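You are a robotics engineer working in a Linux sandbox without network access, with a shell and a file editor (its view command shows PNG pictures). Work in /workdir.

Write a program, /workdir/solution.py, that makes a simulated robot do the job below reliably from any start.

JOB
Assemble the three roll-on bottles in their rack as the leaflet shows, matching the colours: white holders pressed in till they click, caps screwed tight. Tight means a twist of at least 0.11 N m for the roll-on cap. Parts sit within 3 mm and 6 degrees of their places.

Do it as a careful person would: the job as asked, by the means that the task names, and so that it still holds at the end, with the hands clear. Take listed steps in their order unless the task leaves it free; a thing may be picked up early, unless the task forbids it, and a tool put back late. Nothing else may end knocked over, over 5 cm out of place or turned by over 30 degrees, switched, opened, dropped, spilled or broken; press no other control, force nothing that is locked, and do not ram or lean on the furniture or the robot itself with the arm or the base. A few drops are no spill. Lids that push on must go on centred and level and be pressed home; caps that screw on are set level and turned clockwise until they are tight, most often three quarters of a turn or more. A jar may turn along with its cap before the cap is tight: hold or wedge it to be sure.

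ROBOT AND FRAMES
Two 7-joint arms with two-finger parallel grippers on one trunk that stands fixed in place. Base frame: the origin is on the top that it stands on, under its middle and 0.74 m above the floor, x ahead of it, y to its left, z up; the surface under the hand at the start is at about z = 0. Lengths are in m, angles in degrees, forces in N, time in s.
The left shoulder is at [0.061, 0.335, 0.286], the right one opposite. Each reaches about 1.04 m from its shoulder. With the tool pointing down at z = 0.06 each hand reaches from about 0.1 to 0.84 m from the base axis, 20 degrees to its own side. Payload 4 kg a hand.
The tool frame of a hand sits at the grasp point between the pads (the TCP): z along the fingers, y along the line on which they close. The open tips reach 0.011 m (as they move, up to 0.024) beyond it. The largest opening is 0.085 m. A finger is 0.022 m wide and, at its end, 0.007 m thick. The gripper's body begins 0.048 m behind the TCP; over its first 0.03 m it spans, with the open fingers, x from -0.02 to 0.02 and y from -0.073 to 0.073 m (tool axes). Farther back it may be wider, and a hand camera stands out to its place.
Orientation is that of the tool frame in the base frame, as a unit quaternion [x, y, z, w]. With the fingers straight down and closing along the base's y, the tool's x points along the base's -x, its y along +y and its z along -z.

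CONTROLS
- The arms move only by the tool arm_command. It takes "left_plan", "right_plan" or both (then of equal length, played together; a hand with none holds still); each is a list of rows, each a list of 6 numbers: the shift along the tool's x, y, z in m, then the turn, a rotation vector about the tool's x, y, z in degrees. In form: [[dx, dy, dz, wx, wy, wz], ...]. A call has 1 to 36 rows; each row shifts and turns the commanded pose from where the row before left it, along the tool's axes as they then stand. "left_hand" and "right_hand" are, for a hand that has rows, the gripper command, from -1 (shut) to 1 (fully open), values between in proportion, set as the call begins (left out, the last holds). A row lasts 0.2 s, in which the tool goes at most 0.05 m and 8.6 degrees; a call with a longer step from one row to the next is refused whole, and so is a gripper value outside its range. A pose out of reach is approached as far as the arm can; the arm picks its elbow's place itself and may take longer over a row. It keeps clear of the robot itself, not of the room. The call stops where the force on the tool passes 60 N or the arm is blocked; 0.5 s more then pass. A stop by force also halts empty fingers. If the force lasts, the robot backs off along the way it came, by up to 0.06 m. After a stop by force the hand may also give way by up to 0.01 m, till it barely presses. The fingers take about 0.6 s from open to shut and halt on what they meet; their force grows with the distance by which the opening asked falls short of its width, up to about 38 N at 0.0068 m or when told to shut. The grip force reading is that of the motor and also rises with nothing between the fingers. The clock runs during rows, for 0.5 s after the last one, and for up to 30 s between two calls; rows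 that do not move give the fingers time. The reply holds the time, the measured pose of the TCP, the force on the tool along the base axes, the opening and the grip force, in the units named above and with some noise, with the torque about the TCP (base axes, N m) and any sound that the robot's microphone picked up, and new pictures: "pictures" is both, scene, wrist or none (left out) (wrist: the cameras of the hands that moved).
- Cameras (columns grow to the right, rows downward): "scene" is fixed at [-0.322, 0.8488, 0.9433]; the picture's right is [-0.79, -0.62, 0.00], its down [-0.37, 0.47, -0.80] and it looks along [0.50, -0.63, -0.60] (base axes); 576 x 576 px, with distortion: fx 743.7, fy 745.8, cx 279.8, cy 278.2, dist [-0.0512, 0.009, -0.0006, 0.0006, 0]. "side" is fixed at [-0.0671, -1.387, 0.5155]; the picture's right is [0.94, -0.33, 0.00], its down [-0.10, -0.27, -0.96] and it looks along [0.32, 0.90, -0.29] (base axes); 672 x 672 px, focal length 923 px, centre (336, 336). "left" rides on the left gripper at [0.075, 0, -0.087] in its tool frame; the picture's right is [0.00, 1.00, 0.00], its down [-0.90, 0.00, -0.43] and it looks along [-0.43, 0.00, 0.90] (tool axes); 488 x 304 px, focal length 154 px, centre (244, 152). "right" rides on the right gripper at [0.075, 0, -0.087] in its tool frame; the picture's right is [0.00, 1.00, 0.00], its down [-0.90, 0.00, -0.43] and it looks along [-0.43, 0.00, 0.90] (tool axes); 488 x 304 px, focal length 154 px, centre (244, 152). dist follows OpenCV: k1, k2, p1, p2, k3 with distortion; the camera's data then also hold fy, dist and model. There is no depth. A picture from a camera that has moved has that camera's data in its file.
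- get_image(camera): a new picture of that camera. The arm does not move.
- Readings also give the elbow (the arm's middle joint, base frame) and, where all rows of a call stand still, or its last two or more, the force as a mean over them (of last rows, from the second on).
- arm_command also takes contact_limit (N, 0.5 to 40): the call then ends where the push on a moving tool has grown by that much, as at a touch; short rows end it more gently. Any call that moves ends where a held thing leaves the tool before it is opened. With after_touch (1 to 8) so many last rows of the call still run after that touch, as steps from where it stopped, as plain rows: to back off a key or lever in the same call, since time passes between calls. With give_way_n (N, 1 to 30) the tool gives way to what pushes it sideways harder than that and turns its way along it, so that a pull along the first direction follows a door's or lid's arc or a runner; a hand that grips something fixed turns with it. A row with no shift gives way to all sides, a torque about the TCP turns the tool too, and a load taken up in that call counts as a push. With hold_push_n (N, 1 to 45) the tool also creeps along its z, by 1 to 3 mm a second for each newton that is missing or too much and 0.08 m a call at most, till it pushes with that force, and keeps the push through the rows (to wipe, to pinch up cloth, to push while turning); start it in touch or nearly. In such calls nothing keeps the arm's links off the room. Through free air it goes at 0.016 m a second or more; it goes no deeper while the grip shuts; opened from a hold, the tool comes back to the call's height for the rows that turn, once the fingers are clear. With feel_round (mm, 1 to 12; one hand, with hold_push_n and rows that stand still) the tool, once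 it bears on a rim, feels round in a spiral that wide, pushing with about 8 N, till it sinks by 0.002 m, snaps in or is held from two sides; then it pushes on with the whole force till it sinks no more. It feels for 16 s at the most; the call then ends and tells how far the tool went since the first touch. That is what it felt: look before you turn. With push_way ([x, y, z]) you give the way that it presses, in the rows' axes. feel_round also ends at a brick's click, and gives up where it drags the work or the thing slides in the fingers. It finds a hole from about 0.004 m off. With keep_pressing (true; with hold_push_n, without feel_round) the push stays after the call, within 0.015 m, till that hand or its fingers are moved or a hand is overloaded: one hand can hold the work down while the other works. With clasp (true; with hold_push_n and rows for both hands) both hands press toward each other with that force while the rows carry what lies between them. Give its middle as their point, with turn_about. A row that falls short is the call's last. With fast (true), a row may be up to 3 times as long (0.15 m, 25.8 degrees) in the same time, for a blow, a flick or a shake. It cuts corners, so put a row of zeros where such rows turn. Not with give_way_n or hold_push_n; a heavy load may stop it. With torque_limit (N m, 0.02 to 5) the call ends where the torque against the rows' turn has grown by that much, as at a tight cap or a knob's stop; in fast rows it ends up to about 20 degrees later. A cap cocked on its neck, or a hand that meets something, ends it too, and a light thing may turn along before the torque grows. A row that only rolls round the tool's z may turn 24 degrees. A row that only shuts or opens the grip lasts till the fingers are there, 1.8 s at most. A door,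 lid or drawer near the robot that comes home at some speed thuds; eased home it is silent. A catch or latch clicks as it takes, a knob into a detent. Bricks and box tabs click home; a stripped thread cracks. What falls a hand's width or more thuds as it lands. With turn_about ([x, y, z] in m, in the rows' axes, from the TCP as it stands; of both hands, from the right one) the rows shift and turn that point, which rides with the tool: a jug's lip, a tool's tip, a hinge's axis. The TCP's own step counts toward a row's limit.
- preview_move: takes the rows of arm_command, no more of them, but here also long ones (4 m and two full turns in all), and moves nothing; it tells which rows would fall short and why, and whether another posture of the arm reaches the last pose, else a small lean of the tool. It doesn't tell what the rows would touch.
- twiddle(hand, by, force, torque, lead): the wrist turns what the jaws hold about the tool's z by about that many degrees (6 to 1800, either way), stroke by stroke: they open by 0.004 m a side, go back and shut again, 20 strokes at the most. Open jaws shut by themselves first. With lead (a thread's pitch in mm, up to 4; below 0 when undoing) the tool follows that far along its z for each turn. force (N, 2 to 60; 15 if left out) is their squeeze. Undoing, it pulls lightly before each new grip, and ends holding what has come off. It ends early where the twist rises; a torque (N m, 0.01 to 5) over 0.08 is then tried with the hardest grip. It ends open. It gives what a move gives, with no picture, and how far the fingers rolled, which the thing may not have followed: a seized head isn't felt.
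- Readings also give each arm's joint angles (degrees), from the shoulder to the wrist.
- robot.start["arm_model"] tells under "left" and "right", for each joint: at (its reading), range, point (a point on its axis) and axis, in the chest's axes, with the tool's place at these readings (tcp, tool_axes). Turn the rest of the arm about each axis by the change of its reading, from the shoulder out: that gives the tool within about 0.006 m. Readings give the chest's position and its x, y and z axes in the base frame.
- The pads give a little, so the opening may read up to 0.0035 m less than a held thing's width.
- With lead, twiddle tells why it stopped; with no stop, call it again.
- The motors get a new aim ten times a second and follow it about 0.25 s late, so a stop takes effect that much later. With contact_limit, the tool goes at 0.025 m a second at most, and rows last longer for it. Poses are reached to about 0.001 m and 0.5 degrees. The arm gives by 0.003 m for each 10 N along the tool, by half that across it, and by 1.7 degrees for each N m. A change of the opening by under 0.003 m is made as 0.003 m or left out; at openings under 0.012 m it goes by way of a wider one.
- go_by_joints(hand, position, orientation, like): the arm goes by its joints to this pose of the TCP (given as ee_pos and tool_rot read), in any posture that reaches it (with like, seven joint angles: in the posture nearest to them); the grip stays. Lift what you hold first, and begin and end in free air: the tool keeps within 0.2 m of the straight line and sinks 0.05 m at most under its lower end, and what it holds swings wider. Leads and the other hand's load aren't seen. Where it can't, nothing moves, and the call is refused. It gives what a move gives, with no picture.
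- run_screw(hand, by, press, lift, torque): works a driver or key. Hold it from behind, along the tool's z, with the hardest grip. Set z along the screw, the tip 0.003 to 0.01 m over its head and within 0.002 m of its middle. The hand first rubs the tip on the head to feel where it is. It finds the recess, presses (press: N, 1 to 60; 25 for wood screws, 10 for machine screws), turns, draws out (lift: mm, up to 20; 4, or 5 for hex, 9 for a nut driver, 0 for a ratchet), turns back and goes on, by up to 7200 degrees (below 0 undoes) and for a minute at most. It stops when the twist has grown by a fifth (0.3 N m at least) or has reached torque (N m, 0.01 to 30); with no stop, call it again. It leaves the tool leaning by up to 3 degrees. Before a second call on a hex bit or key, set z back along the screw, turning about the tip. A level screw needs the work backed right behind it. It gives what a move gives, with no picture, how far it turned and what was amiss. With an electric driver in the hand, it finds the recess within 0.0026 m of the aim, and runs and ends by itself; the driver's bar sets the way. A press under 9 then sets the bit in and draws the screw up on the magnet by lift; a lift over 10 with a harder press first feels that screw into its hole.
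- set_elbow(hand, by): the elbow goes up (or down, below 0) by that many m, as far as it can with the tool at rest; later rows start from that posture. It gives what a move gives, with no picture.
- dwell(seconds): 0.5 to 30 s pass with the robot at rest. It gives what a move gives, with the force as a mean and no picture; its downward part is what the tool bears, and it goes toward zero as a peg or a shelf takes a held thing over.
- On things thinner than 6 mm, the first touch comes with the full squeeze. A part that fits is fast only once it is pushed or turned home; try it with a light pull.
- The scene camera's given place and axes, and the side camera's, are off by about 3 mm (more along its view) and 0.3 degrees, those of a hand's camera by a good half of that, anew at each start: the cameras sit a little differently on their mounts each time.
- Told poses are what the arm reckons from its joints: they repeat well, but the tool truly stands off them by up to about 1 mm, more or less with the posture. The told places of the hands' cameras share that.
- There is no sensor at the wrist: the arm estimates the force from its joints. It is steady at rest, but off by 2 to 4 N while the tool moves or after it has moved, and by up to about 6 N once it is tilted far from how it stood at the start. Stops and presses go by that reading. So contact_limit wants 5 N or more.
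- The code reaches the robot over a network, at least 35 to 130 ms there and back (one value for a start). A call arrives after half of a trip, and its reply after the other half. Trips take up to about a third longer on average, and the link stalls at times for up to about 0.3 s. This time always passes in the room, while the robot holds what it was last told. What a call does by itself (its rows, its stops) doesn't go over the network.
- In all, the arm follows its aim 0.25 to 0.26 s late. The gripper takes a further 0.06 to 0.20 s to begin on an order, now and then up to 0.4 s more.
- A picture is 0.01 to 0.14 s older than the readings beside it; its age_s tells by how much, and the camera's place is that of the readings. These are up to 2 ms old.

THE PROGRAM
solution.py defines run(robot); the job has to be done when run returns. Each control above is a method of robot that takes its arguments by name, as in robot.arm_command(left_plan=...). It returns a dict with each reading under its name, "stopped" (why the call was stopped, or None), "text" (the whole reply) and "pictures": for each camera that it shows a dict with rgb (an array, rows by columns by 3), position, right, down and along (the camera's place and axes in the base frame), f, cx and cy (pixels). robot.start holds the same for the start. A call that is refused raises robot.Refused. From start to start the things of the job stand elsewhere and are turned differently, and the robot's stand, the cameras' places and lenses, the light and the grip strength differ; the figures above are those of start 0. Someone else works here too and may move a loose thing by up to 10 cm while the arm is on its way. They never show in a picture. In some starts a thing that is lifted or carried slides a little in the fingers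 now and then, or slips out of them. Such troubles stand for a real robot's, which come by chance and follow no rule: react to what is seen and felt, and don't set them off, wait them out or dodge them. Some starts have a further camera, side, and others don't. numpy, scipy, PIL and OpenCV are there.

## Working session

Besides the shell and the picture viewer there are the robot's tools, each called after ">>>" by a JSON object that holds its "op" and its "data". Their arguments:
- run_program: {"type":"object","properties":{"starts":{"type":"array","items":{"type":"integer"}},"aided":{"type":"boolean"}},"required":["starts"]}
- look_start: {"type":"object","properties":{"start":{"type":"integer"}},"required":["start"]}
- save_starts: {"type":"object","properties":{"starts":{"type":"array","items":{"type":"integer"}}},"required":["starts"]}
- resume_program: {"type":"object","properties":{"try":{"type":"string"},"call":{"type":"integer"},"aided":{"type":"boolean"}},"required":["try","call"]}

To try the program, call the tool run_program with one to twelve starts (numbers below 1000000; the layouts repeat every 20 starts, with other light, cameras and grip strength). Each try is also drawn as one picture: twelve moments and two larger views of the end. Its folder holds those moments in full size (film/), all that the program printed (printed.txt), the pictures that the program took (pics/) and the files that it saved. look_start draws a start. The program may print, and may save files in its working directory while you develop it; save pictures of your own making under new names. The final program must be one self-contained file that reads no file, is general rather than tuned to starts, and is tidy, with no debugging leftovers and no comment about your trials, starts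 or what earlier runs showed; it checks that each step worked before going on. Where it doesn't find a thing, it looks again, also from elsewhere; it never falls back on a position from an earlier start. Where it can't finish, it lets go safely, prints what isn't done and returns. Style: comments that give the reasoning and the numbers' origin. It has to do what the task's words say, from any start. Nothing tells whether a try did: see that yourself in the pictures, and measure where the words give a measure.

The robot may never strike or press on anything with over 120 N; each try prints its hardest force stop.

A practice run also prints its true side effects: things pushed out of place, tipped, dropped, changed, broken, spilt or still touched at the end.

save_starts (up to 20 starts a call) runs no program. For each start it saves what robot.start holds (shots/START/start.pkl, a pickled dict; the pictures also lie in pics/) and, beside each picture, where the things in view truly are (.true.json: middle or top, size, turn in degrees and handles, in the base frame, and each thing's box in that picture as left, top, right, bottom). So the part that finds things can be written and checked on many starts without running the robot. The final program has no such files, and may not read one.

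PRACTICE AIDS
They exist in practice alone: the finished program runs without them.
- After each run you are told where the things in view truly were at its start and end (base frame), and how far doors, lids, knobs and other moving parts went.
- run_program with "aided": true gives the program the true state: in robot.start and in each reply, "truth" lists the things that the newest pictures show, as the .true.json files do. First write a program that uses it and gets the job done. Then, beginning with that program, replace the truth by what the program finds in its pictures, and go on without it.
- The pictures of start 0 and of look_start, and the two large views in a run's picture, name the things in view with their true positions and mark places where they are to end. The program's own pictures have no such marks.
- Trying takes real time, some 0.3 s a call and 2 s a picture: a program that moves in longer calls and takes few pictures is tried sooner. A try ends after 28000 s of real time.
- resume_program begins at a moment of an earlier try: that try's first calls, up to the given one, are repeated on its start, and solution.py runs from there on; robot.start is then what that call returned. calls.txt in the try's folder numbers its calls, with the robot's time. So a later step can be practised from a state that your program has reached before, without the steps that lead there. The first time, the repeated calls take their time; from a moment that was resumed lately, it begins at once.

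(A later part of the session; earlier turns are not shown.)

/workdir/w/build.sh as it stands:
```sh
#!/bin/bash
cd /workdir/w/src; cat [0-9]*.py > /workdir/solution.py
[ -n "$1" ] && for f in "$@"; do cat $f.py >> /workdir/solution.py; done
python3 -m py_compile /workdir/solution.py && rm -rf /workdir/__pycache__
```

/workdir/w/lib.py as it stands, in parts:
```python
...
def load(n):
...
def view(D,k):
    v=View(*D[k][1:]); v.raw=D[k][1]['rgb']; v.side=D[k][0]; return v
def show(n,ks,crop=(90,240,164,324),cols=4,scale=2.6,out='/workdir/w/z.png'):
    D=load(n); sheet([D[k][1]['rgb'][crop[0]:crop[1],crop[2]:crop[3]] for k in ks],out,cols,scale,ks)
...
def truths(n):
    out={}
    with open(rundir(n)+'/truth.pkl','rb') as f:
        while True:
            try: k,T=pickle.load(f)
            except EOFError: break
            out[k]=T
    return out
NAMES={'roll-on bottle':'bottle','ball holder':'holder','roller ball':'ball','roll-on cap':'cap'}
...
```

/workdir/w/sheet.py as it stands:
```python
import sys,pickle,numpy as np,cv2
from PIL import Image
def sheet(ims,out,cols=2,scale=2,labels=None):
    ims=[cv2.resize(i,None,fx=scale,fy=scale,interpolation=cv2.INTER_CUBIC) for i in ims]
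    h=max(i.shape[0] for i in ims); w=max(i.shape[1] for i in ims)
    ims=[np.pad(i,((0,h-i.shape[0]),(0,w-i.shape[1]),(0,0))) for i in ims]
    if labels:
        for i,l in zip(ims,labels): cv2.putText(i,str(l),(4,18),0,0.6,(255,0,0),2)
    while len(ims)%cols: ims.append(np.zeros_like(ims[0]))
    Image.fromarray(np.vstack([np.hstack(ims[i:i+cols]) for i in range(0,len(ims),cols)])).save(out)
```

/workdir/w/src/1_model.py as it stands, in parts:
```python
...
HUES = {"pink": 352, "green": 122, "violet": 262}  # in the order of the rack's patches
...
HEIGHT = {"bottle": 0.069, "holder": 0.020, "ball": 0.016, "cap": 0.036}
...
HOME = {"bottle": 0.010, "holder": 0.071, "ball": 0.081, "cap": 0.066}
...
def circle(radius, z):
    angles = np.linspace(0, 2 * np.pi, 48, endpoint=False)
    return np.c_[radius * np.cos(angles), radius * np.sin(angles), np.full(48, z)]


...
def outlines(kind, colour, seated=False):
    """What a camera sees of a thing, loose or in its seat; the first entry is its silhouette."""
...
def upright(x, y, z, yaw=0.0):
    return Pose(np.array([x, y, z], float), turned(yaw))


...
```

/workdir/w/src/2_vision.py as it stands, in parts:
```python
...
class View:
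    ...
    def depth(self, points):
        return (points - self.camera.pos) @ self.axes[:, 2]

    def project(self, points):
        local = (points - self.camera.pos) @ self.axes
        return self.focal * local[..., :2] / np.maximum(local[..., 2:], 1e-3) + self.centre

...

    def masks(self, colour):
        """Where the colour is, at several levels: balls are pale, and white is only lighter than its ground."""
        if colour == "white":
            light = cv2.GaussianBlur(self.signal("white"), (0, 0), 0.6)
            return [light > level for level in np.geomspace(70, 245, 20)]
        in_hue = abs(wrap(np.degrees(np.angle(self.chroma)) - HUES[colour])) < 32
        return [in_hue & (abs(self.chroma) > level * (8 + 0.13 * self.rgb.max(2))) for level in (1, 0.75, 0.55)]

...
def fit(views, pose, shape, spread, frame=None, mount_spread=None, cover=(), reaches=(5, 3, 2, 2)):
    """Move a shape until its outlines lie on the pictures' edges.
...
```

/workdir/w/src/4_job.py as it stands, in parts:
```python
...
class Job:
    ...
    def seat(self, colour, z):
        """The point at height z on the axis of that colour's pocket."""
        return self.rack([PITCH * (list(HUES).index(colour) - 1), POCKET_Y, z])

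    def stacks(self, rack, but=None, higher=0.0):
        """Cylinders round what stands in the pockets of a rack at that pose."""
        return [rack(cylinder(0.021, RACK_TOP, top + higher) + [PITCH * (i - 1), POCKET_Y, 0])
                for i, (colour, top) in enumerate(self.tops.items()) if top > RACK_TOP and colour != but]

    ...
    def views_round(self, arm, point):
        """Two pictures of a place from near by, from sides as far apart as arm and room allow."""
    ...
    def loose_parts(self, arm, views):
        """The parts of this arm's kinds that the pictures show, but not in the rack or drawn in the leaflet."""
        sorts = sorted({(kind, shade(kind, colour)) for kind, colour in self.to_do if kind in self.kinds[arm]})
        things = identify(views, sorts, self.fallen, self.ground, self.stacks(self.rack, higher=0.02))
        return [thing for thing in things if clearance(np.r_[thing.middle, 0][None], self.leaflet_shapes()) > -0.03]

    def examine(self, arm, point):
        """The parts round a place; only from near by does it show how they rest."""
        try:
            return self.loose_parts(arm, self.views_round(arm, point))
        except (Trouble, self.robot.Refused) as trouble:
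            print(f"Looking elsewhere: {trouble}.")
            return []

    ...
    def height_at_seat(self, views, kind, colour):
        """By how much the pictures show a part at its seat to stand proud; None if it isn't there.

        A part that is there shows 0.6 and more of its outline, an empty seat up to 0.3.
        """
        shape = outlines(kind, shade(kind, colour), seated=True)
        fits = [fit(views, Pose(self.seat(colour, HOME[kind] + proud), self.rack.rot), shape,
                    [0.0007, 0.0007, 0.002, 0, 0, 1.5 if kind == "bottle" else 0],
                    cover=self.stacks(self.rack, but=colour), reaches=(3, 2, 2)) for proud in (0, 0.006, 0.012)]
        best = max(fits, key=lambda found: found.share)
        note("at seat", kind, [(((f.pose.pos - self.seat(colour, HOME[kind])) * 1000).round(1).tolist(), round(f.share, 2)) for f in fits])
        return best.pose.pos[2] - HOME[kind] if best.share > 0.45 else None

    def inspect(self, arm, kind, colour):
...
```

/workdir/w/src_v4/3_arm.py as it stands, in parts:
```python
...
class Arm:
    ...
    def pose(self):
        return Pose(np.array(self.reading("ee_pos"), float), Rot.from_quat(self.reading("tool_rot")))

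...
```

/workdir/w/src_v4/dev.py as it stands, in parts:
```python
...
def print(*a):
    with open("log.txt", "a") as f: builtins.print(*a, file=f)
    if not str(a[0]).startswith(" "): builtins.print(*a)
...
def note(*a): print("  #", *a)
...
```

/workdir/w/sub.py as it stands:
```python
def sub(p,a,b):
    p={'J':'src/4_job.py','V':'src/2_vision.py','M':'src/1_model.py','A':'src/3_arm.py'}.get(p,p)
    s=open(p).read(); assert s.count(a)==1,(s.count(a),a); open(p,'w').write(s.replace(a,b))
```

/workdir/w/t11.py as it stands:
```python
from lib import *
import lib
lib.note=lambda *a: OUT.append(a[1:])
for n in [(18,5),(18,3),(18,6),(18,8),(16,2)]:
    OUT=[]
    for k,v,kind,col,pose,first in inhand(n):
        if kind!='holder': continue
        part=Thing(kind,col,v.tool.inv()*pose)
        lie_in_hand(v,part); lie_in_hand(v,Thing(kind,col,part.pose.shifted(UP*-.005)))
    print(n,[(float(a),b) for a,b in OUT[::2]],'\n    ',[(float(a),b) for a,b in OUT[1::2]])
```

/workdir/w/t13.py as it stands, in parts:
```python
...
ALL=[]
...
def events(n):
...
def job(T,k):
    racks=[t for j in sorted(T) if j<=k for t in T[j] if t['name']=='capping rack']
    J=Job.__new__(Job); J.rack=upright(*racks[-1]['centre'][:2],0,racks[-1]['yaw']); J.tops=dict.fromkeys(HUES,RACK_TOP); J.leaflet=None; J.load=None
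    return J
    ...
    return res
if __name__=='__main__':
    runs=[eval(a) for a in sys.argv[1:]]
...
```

```bash
cd /workdir/w && cat > t14.py <<'EOF'
from t13 import *
n=(20,12); D=load(n); T=truths(n)
E=[e for e in events(n) if e[0]=='all'][0]; vs=[view(D,k) for k in E[1]]
hs={tuple(t['centre']) for t in T[E[1][0]] if t['name']=='ball holder'}
for c in hs:
    f=fit(vs,upright(c[0],c[1],.005),outlines('holder','white'),[.005,.005,.008,0,0,0]); print(c,f.pose.pos,f.visible,f.matched)
show(n,E[1],crop=(40,220,120,370),cols=2,scale=3)
# sharpness of all the cameras seen so far
import os
for s in range(20):
    S=pickle.load(open(f'/workdir/shots/{s}/start.pkl','rb')); o=[]
    for side in('left','right'):
        g=S['pictures'][side]['rgb'].mean(2).astype(np.float32)
        a=cv2.GaussianBlur(g,(0,0),.6); b=cv2.GaussianBlur(g,(0,0),2)
        m=lambda x:np.percentile(np.hypot(cv2.Sobel(x,-1,1,0),cv2.Sobel(x,-1,0,1)),99.5)
        o.append('%.2f mean %3.0f'%(m(a)/m(b),np.median(g)))
    print(s,*o)
EOF
python3 t14.py
```

```text
(0.272, 0.439, 0.015) [0.27   0.4401 0.0105] [99. 57. 44.] [80. 35. 25.]
(0.273, 0.295, 0.015) [0.2715 0.2964 0.0099] [98. 58. 44.] [82. 33. 22.]
(0.273, 0.367, 0.015) [0.2714 0.3685 0.0113] [98. 58. 44.] [88. 35. 22.]
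0 2.25 mean 136 1.82 mean 149
1 2.33 mean 153 2.46 mean 159
2 2.50 mean 163 1.87 mean 148
3 2.02 mean 155 2.38 mean 171
4 2.57 mean 164 1.70 mean 164
5 2.12 mean 126 1.89 mean 138
6 2.18 mean 146 2.64 mean 163
7 1.78 mean 161 2.06 mean 151
8 2.24 mean 177 2.21 mean 166
9 2.30 mean 122 2.93 mean 144
10 2.08 mean 124 2.23 mean 128
11 2.19 mean 164 2.22 mean 162
12 1.76 mean 141 2.26 mean 160
13 2.42 mean 138 2.23 mean 151
14 2.27 mean 130 2.15 mean 143
15 2.07 mean 149 1.97 mean 170
16 1.95 mean 170 2.08 mean 131
17 2.16 mean 184 2.12 mean 127
18 2.06 mean 146 2.34 mean 168
19 2.07 mean 160 1.99 mean 146
```

View /workdir/w/z.png

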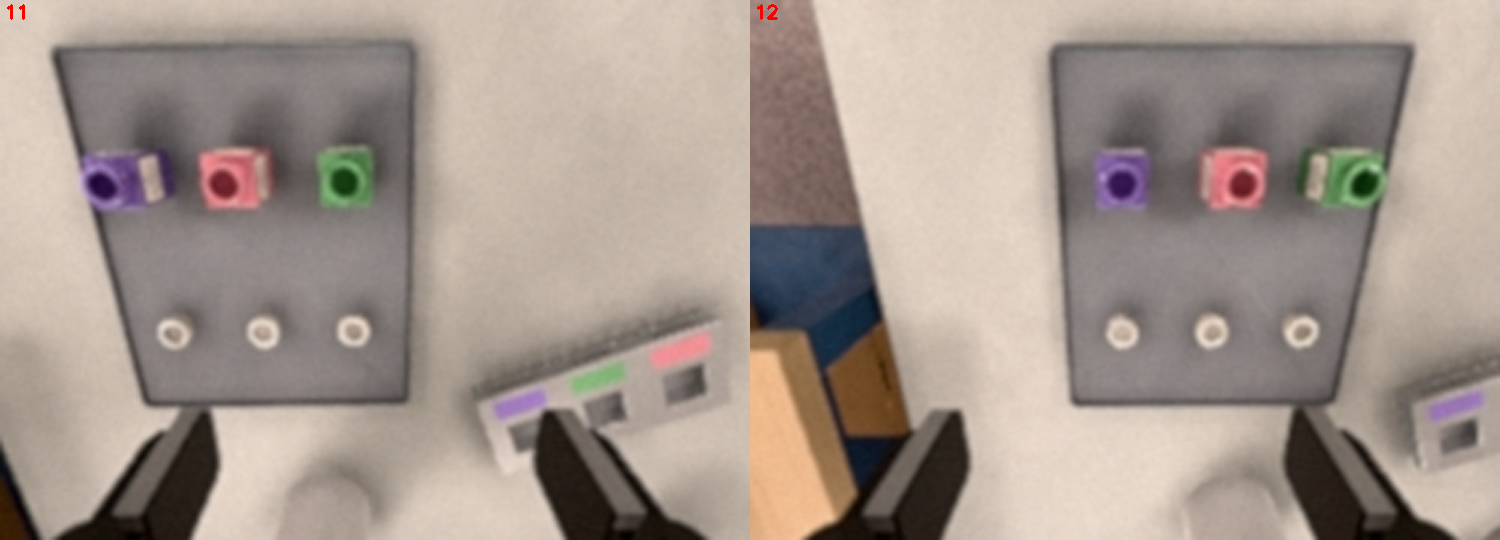

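```bash
cd /workdir/w && cat > e2.py <<'EOF'
from sub import sub
sub('V','''    score = thing.score - max(abs(gap) - 0.003, 0) / 0.02  # two pictures give a height to 3 mm
''','''    doubt = 0.015 * views[0].depth(thing.middle)  # so well do two pictures give a height
    score = thing.score - max(abs(gap) - doubt, 0) / 0.02
''')
sub('V','''    Real parts show 0.7 and more of their outline, drawings and labels under 0.5.
''','')
sub('V','''the likeliest first.
    """
    spotted''','''the likeliest first.
    """
    spotted''')
sub('V','thing.score > 0.55])','thing.score > 0.48])')
sub('V','''FINGER_TIP = 0.024  # beyond the TCP, at all openings under 0.05
''','''FINGER_TIP = 0.024  # beyond the TCP, at all openings under 0.05
SEEN = 0.55  # real parts mostly show 0.7 and more of their outline, drawings and labels under 0.5
''')
sub('J','''            return self.loose_parts(arm, self.views_round(arm, point))
''','''            return [thing for thing in self.loose_parts(arm, self.views_round(arm, point)) if thing.score > SEEN]
''')
sub('J','''                    yield thing.middle, self.examine(arm, thing.middle) if self.fallen else things
''','''                    sure = thing.score > 0.7 and not self.fallen
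                    yield thing.middle, things if sure else self.examine(arm, thing.middle)
''')
sub('J','if seen.score < 0.55:','if seen.score < SEEN:')
EOF
python3 e2.py && ./build.sh dev && grep -h "calibration" ../runs/020_*/log.txt ../runs/018_*/[lp][or]*.txt | cut -c1-200; OMP_NUM_THREADS=1 python3 t11.py
```

```text
  # calibration [0.2182 0.1388 0.    ] -95.61940917623598 1.0 [ 0.0017 -0.0312 -0.1073] [-0.0817 -0.0663 -0.095 ]
  # calibration [0.2178 0.1395 0.    ] -95.52998125576521 1.0 [-0.0013 -0.0284 -0.1137] [ 0.0287 -0.0978  0.0216]
  # calibration [0.2215 0.1033 0.    ] 87.642429610641 1.0 [ 0.0003 -0.0315 -0.1117] [0.2416 0.0388 0.1787]
  # calibration [0.2215 0.1034 0.    ] 87.77295832793651 1.0 [-0.0006 -0.0315 -0.1143] [-0.0725 -0.0326  0.0657]
  # calibration [0.2058 0.0834 0.    ] 111.79171507961921 1.0 [ 0.0004 -0.0309 -0.1116] [ 0.0739 -0.0557  0.2084]
  # calibration [0.2061 0.0851 0.    ] 112.46820612578739 1.0 [-0.0013 -0.0321 -0.1146] [-0.1703  0.0284 -0.1675]
  # calibration [0.2083 0.0096 0.    ] 142.02647326841168 1.0 [-0.0006 -0.033  -0.1125] [-0.079   0.0038  0.0524]
  # calibration [0.2076 0.0101 0.    ] 142.0358756640382 1.0 [-0.0004 -0.0315 -0.1108] [-0.2027 -0.1155 -0.0394]
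  # calibration [ 0.2109 -0.0815  0.    ] 19.75056964064918 1.0 [-0.0007 -0.0319 -0.1086] [ 0.0206 -0.0281 -0.0212]
  # calibration [ 0.2113 -0.0806  0.    ] 19.853863108341343 1.0 [ 0.0014 -0.0288 -0.1075] [ 0.1335 -0.061  -0.1148]
  # calibration [0.2111 0.0341 0.    ] -55.114950299269324 1.0 [-0.001  -0.0301 -0.1112] [ 0.0269 -0.1285 -0.0419]
  # calibration [0.2112 0.0338 0.    ] -55.03080390346214 1.0 [-0.0007 -0.0298 -0.1129] [-0.2258 -0.0479 -0.0331]
  # calibration [0.1736 0.0175 0.    ] -60.16718289729689 1.0 [-0.001  -0.0293 -0.1125] [ 0.0841 -0.0832 -0.0111]
  # calibration [0.174  0.0176 0.    ] -60.00907593773735 1.0 [-0.     -0.0303 -0.1098] [ 0.0987 -0.212  -0.0645]
  # calibration [0.1777 0.0355 0.    ] -92.84836067480032 1.0 [ 0.0016 -0.03   -0.1129] [ 0.0255  0.0871 -0.0422]
  # calibration [0.1784 0.0351 0.    ] -92.70326336828151 1.0 [ 0.0018 -0.03   -0.1113] [ 0.2804 -0.0934 -0.1657]
  # calibration [0.1698 0.0373 0.    ] 92.31252719278801 1.0 [ 0.0002 -0.0307 -0.1134] [-0.1468 -0.166  -0.1118]
  # calibration [0.1701 0.0374 0.    ] 92.39962145891715 1.0 [ 0.0008 -0.0304 -0.1098] [-0.014  -0.0252 -0.0209]
  # calibration [ 0.2302 -0.108   0.    ] -1.1981037999140307 1.0 [ 0.0011 -0.0317 -0.1121] [ 0.1244 -0.0351 -0.0281]
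  # calibration [ 0.2305 -0.1089  0.    ] -1.0057081708567754 1.0 [-0.0015 -0.0306 -0.1101] [ 0.097  -0.0368 -0.1563]
(18, 5) [(-0.3, np.float64(0.67)), (-0.2, np.float64(0.54)), (0.2, np.float64(0.75)), (-0.4, np.float64(0.37)), (0.1, np.float64(0.62)), (-0.9, np.float64(0.46)), (-0.3, np.float64(0.77)), (-0.7, np.float64(0.31)), (0.2, np.float64(0.91)), (-0.7, np.float64(0.35))] 
     [(3.5, np.float64(0.65)), (3.4, np.float64(0.48)), (3.6, np.float64(0.73)), (2.9, np.float64(0.37)), (4.0, np.float64(0.64)), (2.4, np.float64(0.43)), (3.2, np.float64(0.76)), (2.8, np.float64(0.31)), (3.6, np.float64(0.78)), (2.2, np.float64(0.32))]
(18, 3) [(-0.4, np.float64(0.79)), (-0.0, np.float64(0.48)), (0.2, np.float64(0.92)), (-0.5, np.float64(0.55)), (-0.3, np.float64(0.76)), (0.5, np.float64(0.39)), (0.7, np.float64(0.73)), (-1.0, np.float64(0.42))] 
     [(3.5, np.float64(0.68)), (3.9, np.float64(0.49)), (3.7, np.float64(0.81)), (3.0, np.float64(0.54)), (3.7, np.float64(0.65)), (4.7, np.float64(0.4)), (4.7, np.float64(0.62)), (3.2, np.float64(0.46))]
(18, 6) [(1.2, np.float64(0.77)), (0.3, np.float64(0.78)), (0.1, np.float64(0.75)), (1.1, np.float64(0.67)), (0.3, np.float64(0.86)), (1.7, np.float64(0.56))] 
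     [(5.5, np.float64(0.69)), (4.7, np.float64(0.73)), (4.0, np.float64(0.69)), (4.9, np.float64(0.66)), (4.6, np.float64(0.75)), (4.0, np.float64(0.43))]
(18, 8) [(0.9, np.float64(0.88)), (0.3, np.float64(0.57)), (0.8, np.float64(0.84)), (0.5, np.float64(0.6)), (1.4, np.float64(0.79)), (0.1, np.float64(0.66))] 
     [(4.3, np.float64(0.78)), (3.3, np.float64(0.4)), (4.2, np.float64(0.75)), (4.1, np.float64(0.56)), (4.8, np.float64(0.71)), (3.7, np.float64(0.58))]
(16, 2) [(0.9, np.float64(0.81)), (0.6, np.float64(0.52)), (0.8, np.float64(0.85)), (0.4, np.float64(0.63)), (0.6, np.float64(0.81)), (-0.0, np.float64(0.59))] 
     [(4.3, np.float64(0.68)), (3.6, np.float64(0.46)), (4.0, np.float64(0.69)), (3.4, np.float64(0.52)), (4.1, np.float64(0.68)), (2.9, np.float64(0.41))]
```

```bash
cd /workdir/w && cat > t15.py <<'EOF'
# offline: seat scores for holders on all logged views taken over the rack
from t13 import *
def work(n):
    D=load(n); T=truths(n); res=[]
    for tag,ks,cur,l in events(n):
        if cur is None or cur[0]!='holder' or tag not in ('at seat','rack'): continue
        k=ks[1]; v=view(D,k); J=job(T,k); parts=[t for t in T[k] if t['name'] in NAMES]
        if abs(v.opening-.023)<.004: continue
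        J.rack=fit([v],J.rack,outlines('rack',None),[.003,.003,0,0,0,1.5],cover=J.stacks(J.rack)).pose
        there=None
        for t in parts:
            c=[c for c in HUES if np.linalg.norm(J.seat(c,0)[:2]-t['centre'][:2])<.005]
            if c:
                if c[0]==cur[1] and t['name']=='ball holder': there=t['centre'][2]
                else: J.tops[c[0]]=max(J.tops[c[0]],t['centre'][2]+HEIGHT[NAMES[t['name']]]/2)
        if tag=='at seat' and there: 
            J.height_at_seat([v],'holder',cur[1]); res.append(('in',there,max((a[1],a[0][2]) for a in ALL[1])))
        # the next, empty seats
        for c in HUES:
            if J.tops[c]<.085 and not (c==cur[1] and there) and tag=='at seat':
                J.height_at_seat([v],'holder',c); res.append(('empty',max(a[1] for a in ALL[1])))
    return [(n,*res)]
if __name__=='__main__':
    runs=[eval(a) for a in sys.argv[1:]]
    with Pool(2) as p:
        for R in p.imap(work,runs):
            for r in R: print(str(r).replace('np.float64',''))
EOF
OMP_NUM_THREADS=1 python3 t15.py "(18,3)" "(18,5)" "(18,6)" "(18,8)" "(20,9)" "(20,10)" "(20,11)" "(20,12)" "(20,13)" "(20,14)"
```

```text
((18, 3), ('in', 0.081, ((0.55), 1.4)), ('empty', (0.19)), ('empty', (0.13)), ('in', 0.081, ((0.8), 2.7)), ('empty', (0.24)), ('empty', (0.18)), ('in', 0.081, ((0.7), 1.3)))
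((18, 5), ('in', 0.081, ((0.88), 1.9)), ('empty', (0.19)), ('empty', (0.25)), ('empty', (0.27)), ('empty', (0.0)), ('in', 0.081, ((0.84), 1.9)), ('empty', (0.19)), ('empty', (0.16)))
((18, 6), ('in', 0.081, ((0.95), 2.0)), ('empty', (0.14)), ('empty', (0.48)), ('in', 0.081, ((0.89), 2.1)), ('empty', (0.16)), ('in', 0.081, ((0.92), 1.5)))
((18, 8), ('in', 0.081, ((0.95), 1.8)), ('empty', (0.18)), ('empty', (0.12)), ('in', 0.082, ((0.8), 2.2)), ('empty', (0.17)), ('in', 0.081, ((0.96), 1.6)))
((20, 9), ('in', 0.082, ((0.75), 1.0)), ('empty', (0.15)), ('empty', (0.14)), ('in', 0.081, ((0.69), 0.8)), ('empty', (0.21)))
((20, 10), ('in', 0.081, ((0.82), 0.8)), ('empty', (0.7)), ('empty', (0.0)), ('in', 0.081, ((0.68), 2.5)), ('empty', (0.32)), ('in', 0.081, ((0.96), 1.2)), ('empty', (0.57)), ('in', 0.081, ((0.81), 1.5)))
((20, 11), ('in', 0.081, ((0.92), 2.3)), ('empty', (0.17)), ('empty', (0.29)), ('in', 0.082, ((0.63), 2.1)), ('empty', (0.21)), ('in', 0.081, ((0.83), -0.2)))
((20, 12), ('in', 0.081, ((0.69), 0.8)), ('empty', (0.14)), ('empty', (0.58)), ('in', 0.081, ((0.67), 1.1)), ('empty', (0.14)), ('in', 0.081, ((0.76), 1.6)), ('empty', (0.18)))
((20, 13), ('in', 0.082, ((0.99), 3.7)), ('empty', (0.0)), ('empty', (0.0)), ('in', 0.082, ((0.97), 1.0)), ('empty', (0.24)), ('empty', (0.11)), ('in', 0.081, ((0.84), -0.1)), ('empty', (0.0)))
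((20, 14), ('in', 0.081, ((0.97), 2.3)), ('empty', (0.24)), ('empty', (0.13)), ('in', 0.081, ((0.98), 2.0)), ('empty', (0.36)), ('empty', (0.76)), ('in', 0.081, ((0.96), 0.9)), ('empty', (0.13)))
```

```bash
cd /workdir/w && python3 - <<'EOF'
from sub import sub
sub('J','round(f.share, 2)) for f in fits])','round(f.share, 2), int(f.visible.sum())) for f in fits])')
sub('t15.py',"max((a[1],a[0][2]) for a in ALL[1])","max((a[1],a[0][2],a[2]) for a in ALL[1])")
sub('t15.py',"max(a[1] for a in ALL[1])","max((a[1],a[2]) for a in ALL[1])")
EOF
OMP_NUM_THREADS=1 python3 t15.py "(18,3)" "(18,6)" "(20,10)" "(20,12)" "(20,14)"
```

```text
((18, 3), ('in', 0.081, ((0.55), 1.4, 200)), ('empty', ((0.19), 219)), ('empty', ((0.13), 252)), ('in', 0.081, ((0.8), 2.7, 205)), ('empty', ((0.24), 230)), ('empty', ((0.18), 165)), ('in', 0.081, ((0.7), 1.3, 199)))
((18, 6), ('in', 0.081, ((0.95), 2.0, 198)), ('empty', ((0.14), 168)), ('empty', ((0.48), 31)), ('in', 0.081, ((0.89), 2.1, 201)), ('empty', ((0.16), 159)), ('in', 0.081, ((0.92), 1.5, 197)))
((20, 10), ('in', 0.081, ((0.82), 0.8, 195)), ('empty', ((0.7), 263)), ('empty', ((0.0), 0)), ('in', 0.081, ((0.68), 2.5, 184)), ('empty', ((0.32), 258)), ('in', 0.081, ((0.96), 1.2, 110)), ('empty', ((0.57), 23)), ('in', 0.081, ((0.81), 1.5, 195)))
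((20, 12), ('in', 0.081, ((0.69), 0.8, 193)), ('empty', ((0.14), 176)), ('empty', ((0.58), 24)), ('in', 0.081, ((0.67), 1.1, 192)), ('empty', ((0.14), 152)), ('in', 0.081, ((0.76), 1.6, 157)), ('empty', ((0.18), 141)))
((20, 14), ('in', 0.081, ((0.97), 2.3, 204)), ('empty', ((0.24), 206)), ('empty', ((0.13), 217)), ('in', 0.081, ((0.98), 2.0, 165)), ('empty', ((0.36), 197)), ('empty', ((0.76), 256)), ('in', 0.081, ((0.96), 0.9, 208)), ('empty', ((0.13), 211)))
```

```bash
cd /workdir/w && python3 - <<'EOF'
from sub import sub
sub('t15.py',"res.append(('empty',max((a[1],a[2]) for a in ALL[1])))","res.append(('empty',k,c,J.tops[c],max((a[1],a[2],a[0]) for a in ALL[1])))")
EOF
OMP_NUM_THREADS=1 python3 t15.py "(20,10)" "(20,14)"
```

```text
((20, 10), ('in', 0.081, ((0.82), 0.8, 195)), ('empty', 58, 'green', 0.0795, ((0.7), 263, [-0.4, -1.1, -2.4])), ('empty', 58, 'violet', 0.0795, ((0.0), 0, [0.0, 0.0, 12.0])), ('in', 0.081, ((0.68), 2.5, 184)), ('empty', 66, 'violet', 0.0795, ((0.32), 258, [-1.8, -0.1, 5.1])), ('in', 0.081, ((0.96), 1.2, 110)), ('empty', 68, 'violet', 0.0795, ((0.57), 23, [0.0, 0.1, -0.9])), ('in', 0.081, ((0.81), 1.5, 195)))
((20, 14), ('in', 0.081, ((0.97), 2.3, 204)), ('empty', 58, 'green', 0.0795, ((0.24), 206, [0.1, -0.5, -0.2])), ('empty', 58, 'violet', 0.0795, ((0.13), 217, [0.1, -0.2, -0.4])), ('in', 0.081, ((0.98), 2.0, 165)), ('empty', 60, 'green', 0.0795, ((0.36), 197, [1.2, -0.3, -1.4])), ('empty', 60, 'violet', 0.0795, ((0.76), 256, [-0.7, 0.6, -2.9])), ('in', 0.081, ((0.96), 0.9, 208)), ('empty', 68, 'violet', 0.0795, ((0.13), 211, [0.4, -0.3, -0.9])))
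```

```bash
cd /workdir/w && python3 - <<'EOF'
from lib import *
A=load((20,10)); B=load((20,14))
sheet([x[1]['rgb'][60:260,120:380] for x in (A[58],B[60],B[58],A[66])],'/workdir/w/z.png',2,2.8,[1,2,3,4])
EOF
```

```text
(no output)
```

View /workdir/w/z.png

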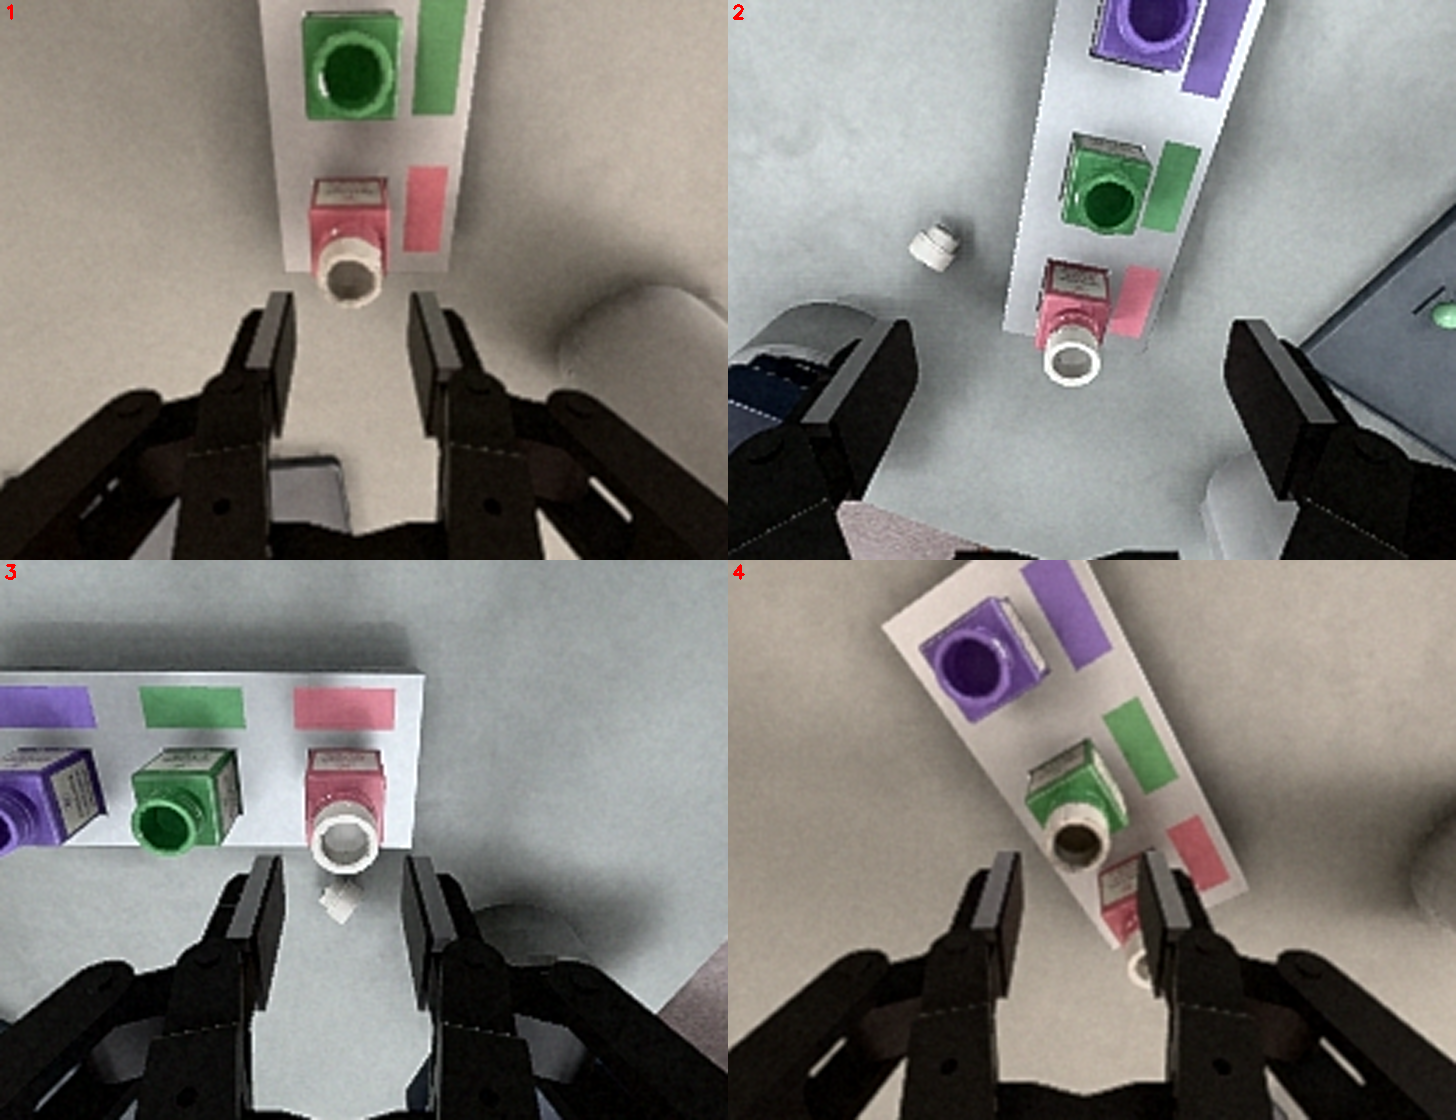

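```bash
cd /workdir/w && python3 - <<'EOF'
from sub import sub
sub('V','''    def masks(self, colour):''','''    def saturation(self, points):
        values = abs(self.chroma) / (self.rgb.max(2) + 1)
        return np.median(map_coordinates(values, self.project(points).T[::-1], order=1, mode="nearest"))

    def masks(self, colour):''')
sub('J','''        return best.pose.pos[2] - HOME[kind] if best.share > 0.45 else None
''','''        # An empty neck is a ring like a holder's rim, but a coloured one.
        note("tinge", views[0].saturation(best.pose(circle(0.01, HEIGHT["holder"]))))
        neck = kind == "holder" and views[0].saturation(best.pose(circle(0.01, HEIGHT[kind]))) > 0.22
        return best.pose.pos[2] - HOME[kind] if best.share > 0.45 and not neck else None
''')
s=open('t15.py').read()
s=s.replace("res.append(('in',there,max((a[1],a[0][2],a[2]) for a in ALL[1])))","res.append(('in',round(float(ALL[0]),2)))").replace("res.append(('empty',k,c,J.tops[c],max((a[1],a[2],a[0]) for a in ALL[1])))","res.append(('empty',round(float(ALL[0]),2)))")
open('t15.py','w').write(s)
EOF
OMP_NUM_THREADS=1 python3 t15.py "(18,3)" "(18,5)" "(18,6)" "(18,8)" "(20,9)" "(20,10)" "(20,11)" "(20,12)" "(20,13)" "(20,14)"
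```

```text
((18, 3), ('in', 0.05), ('empty', 0.02), ('empty', 0.01), ('in', 0.04), ('empty', 0.14), ('empty', 0.15), ('in', 0.04))
((18, 5), ('in', 0.04), ('empty', 0.03), ('empty', 0.02), ('empty', 0.23), ('empty', 0.36), ('in', 0.04), ('empty', 0.06), ('empty', 0.23))
((18, 6), ('in', 0.04), ('empty', 0.01), ('empty', 0.0), ('in', 0.04), ('empty', 0.01), ('in', 0.05))
((18, 8), ('in', 0.02), ('empty', 0.03), ('empty', 0.01), ('in', 0.01), ('empty', 0.03), ('in', 0.02))
((20, 9), ('in', 0.02), ('empty', 0.02), ('empty', 0.02), ('in', 0.03), ('empty', 0.01))
((20, 10), ('in', 0.03), ('empty', 0.34), ('empty', 0.44), ('in', 0.03), ('empty', 0.37), ('in', 0.02), ('empty', 0.02), ('in', 0.02))
((20, 11), ('in', 0.02), ('empty', 0.01), ('empty', 0.01), ('in', 0.02), ('empty', 0.02), ('in', 0.04))
((20, 12), ('in', 0.03), ('empty', 0.02), ('empty', 0.01), ('in', 0.02), ('empty', 0.03), ('in', 0.01), ('empty', 0.11))
((20, 13), ('in', 0.02), ('empty', 0.43), ('empty', 0.52), ('in', 0.06), ('empty', 0.36), ('empty', 0.01), ('in', 0.03), ('empty', 0.43))
((20, 14), ('in', 0.03), ('empty', 0.03), ('empty', 0.02), ('in', 0.04), ('empty', 0.32), ('empty', 0.35), ('in', 0.03), ('empty', 0.02))
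```

```bash
cd /workdir/w && python3 - <<'EOF'
from sub import sub
sub('J','''        note("tinge", views[0].saturation(best.pose(circle(0.01, HEIGHT["holder"]))))
''','')
sub('J','''        # An empty neck is a ring like a holder's rim, but a coloured one.
''','''        # An empty neck is a ring like a holder's rim, but its saturation is over 0.3, not under 0.1.
''')
sub('J','> 0.22','> 0.2')
EOF
./build.sh dev
```

```text
(no output)
```

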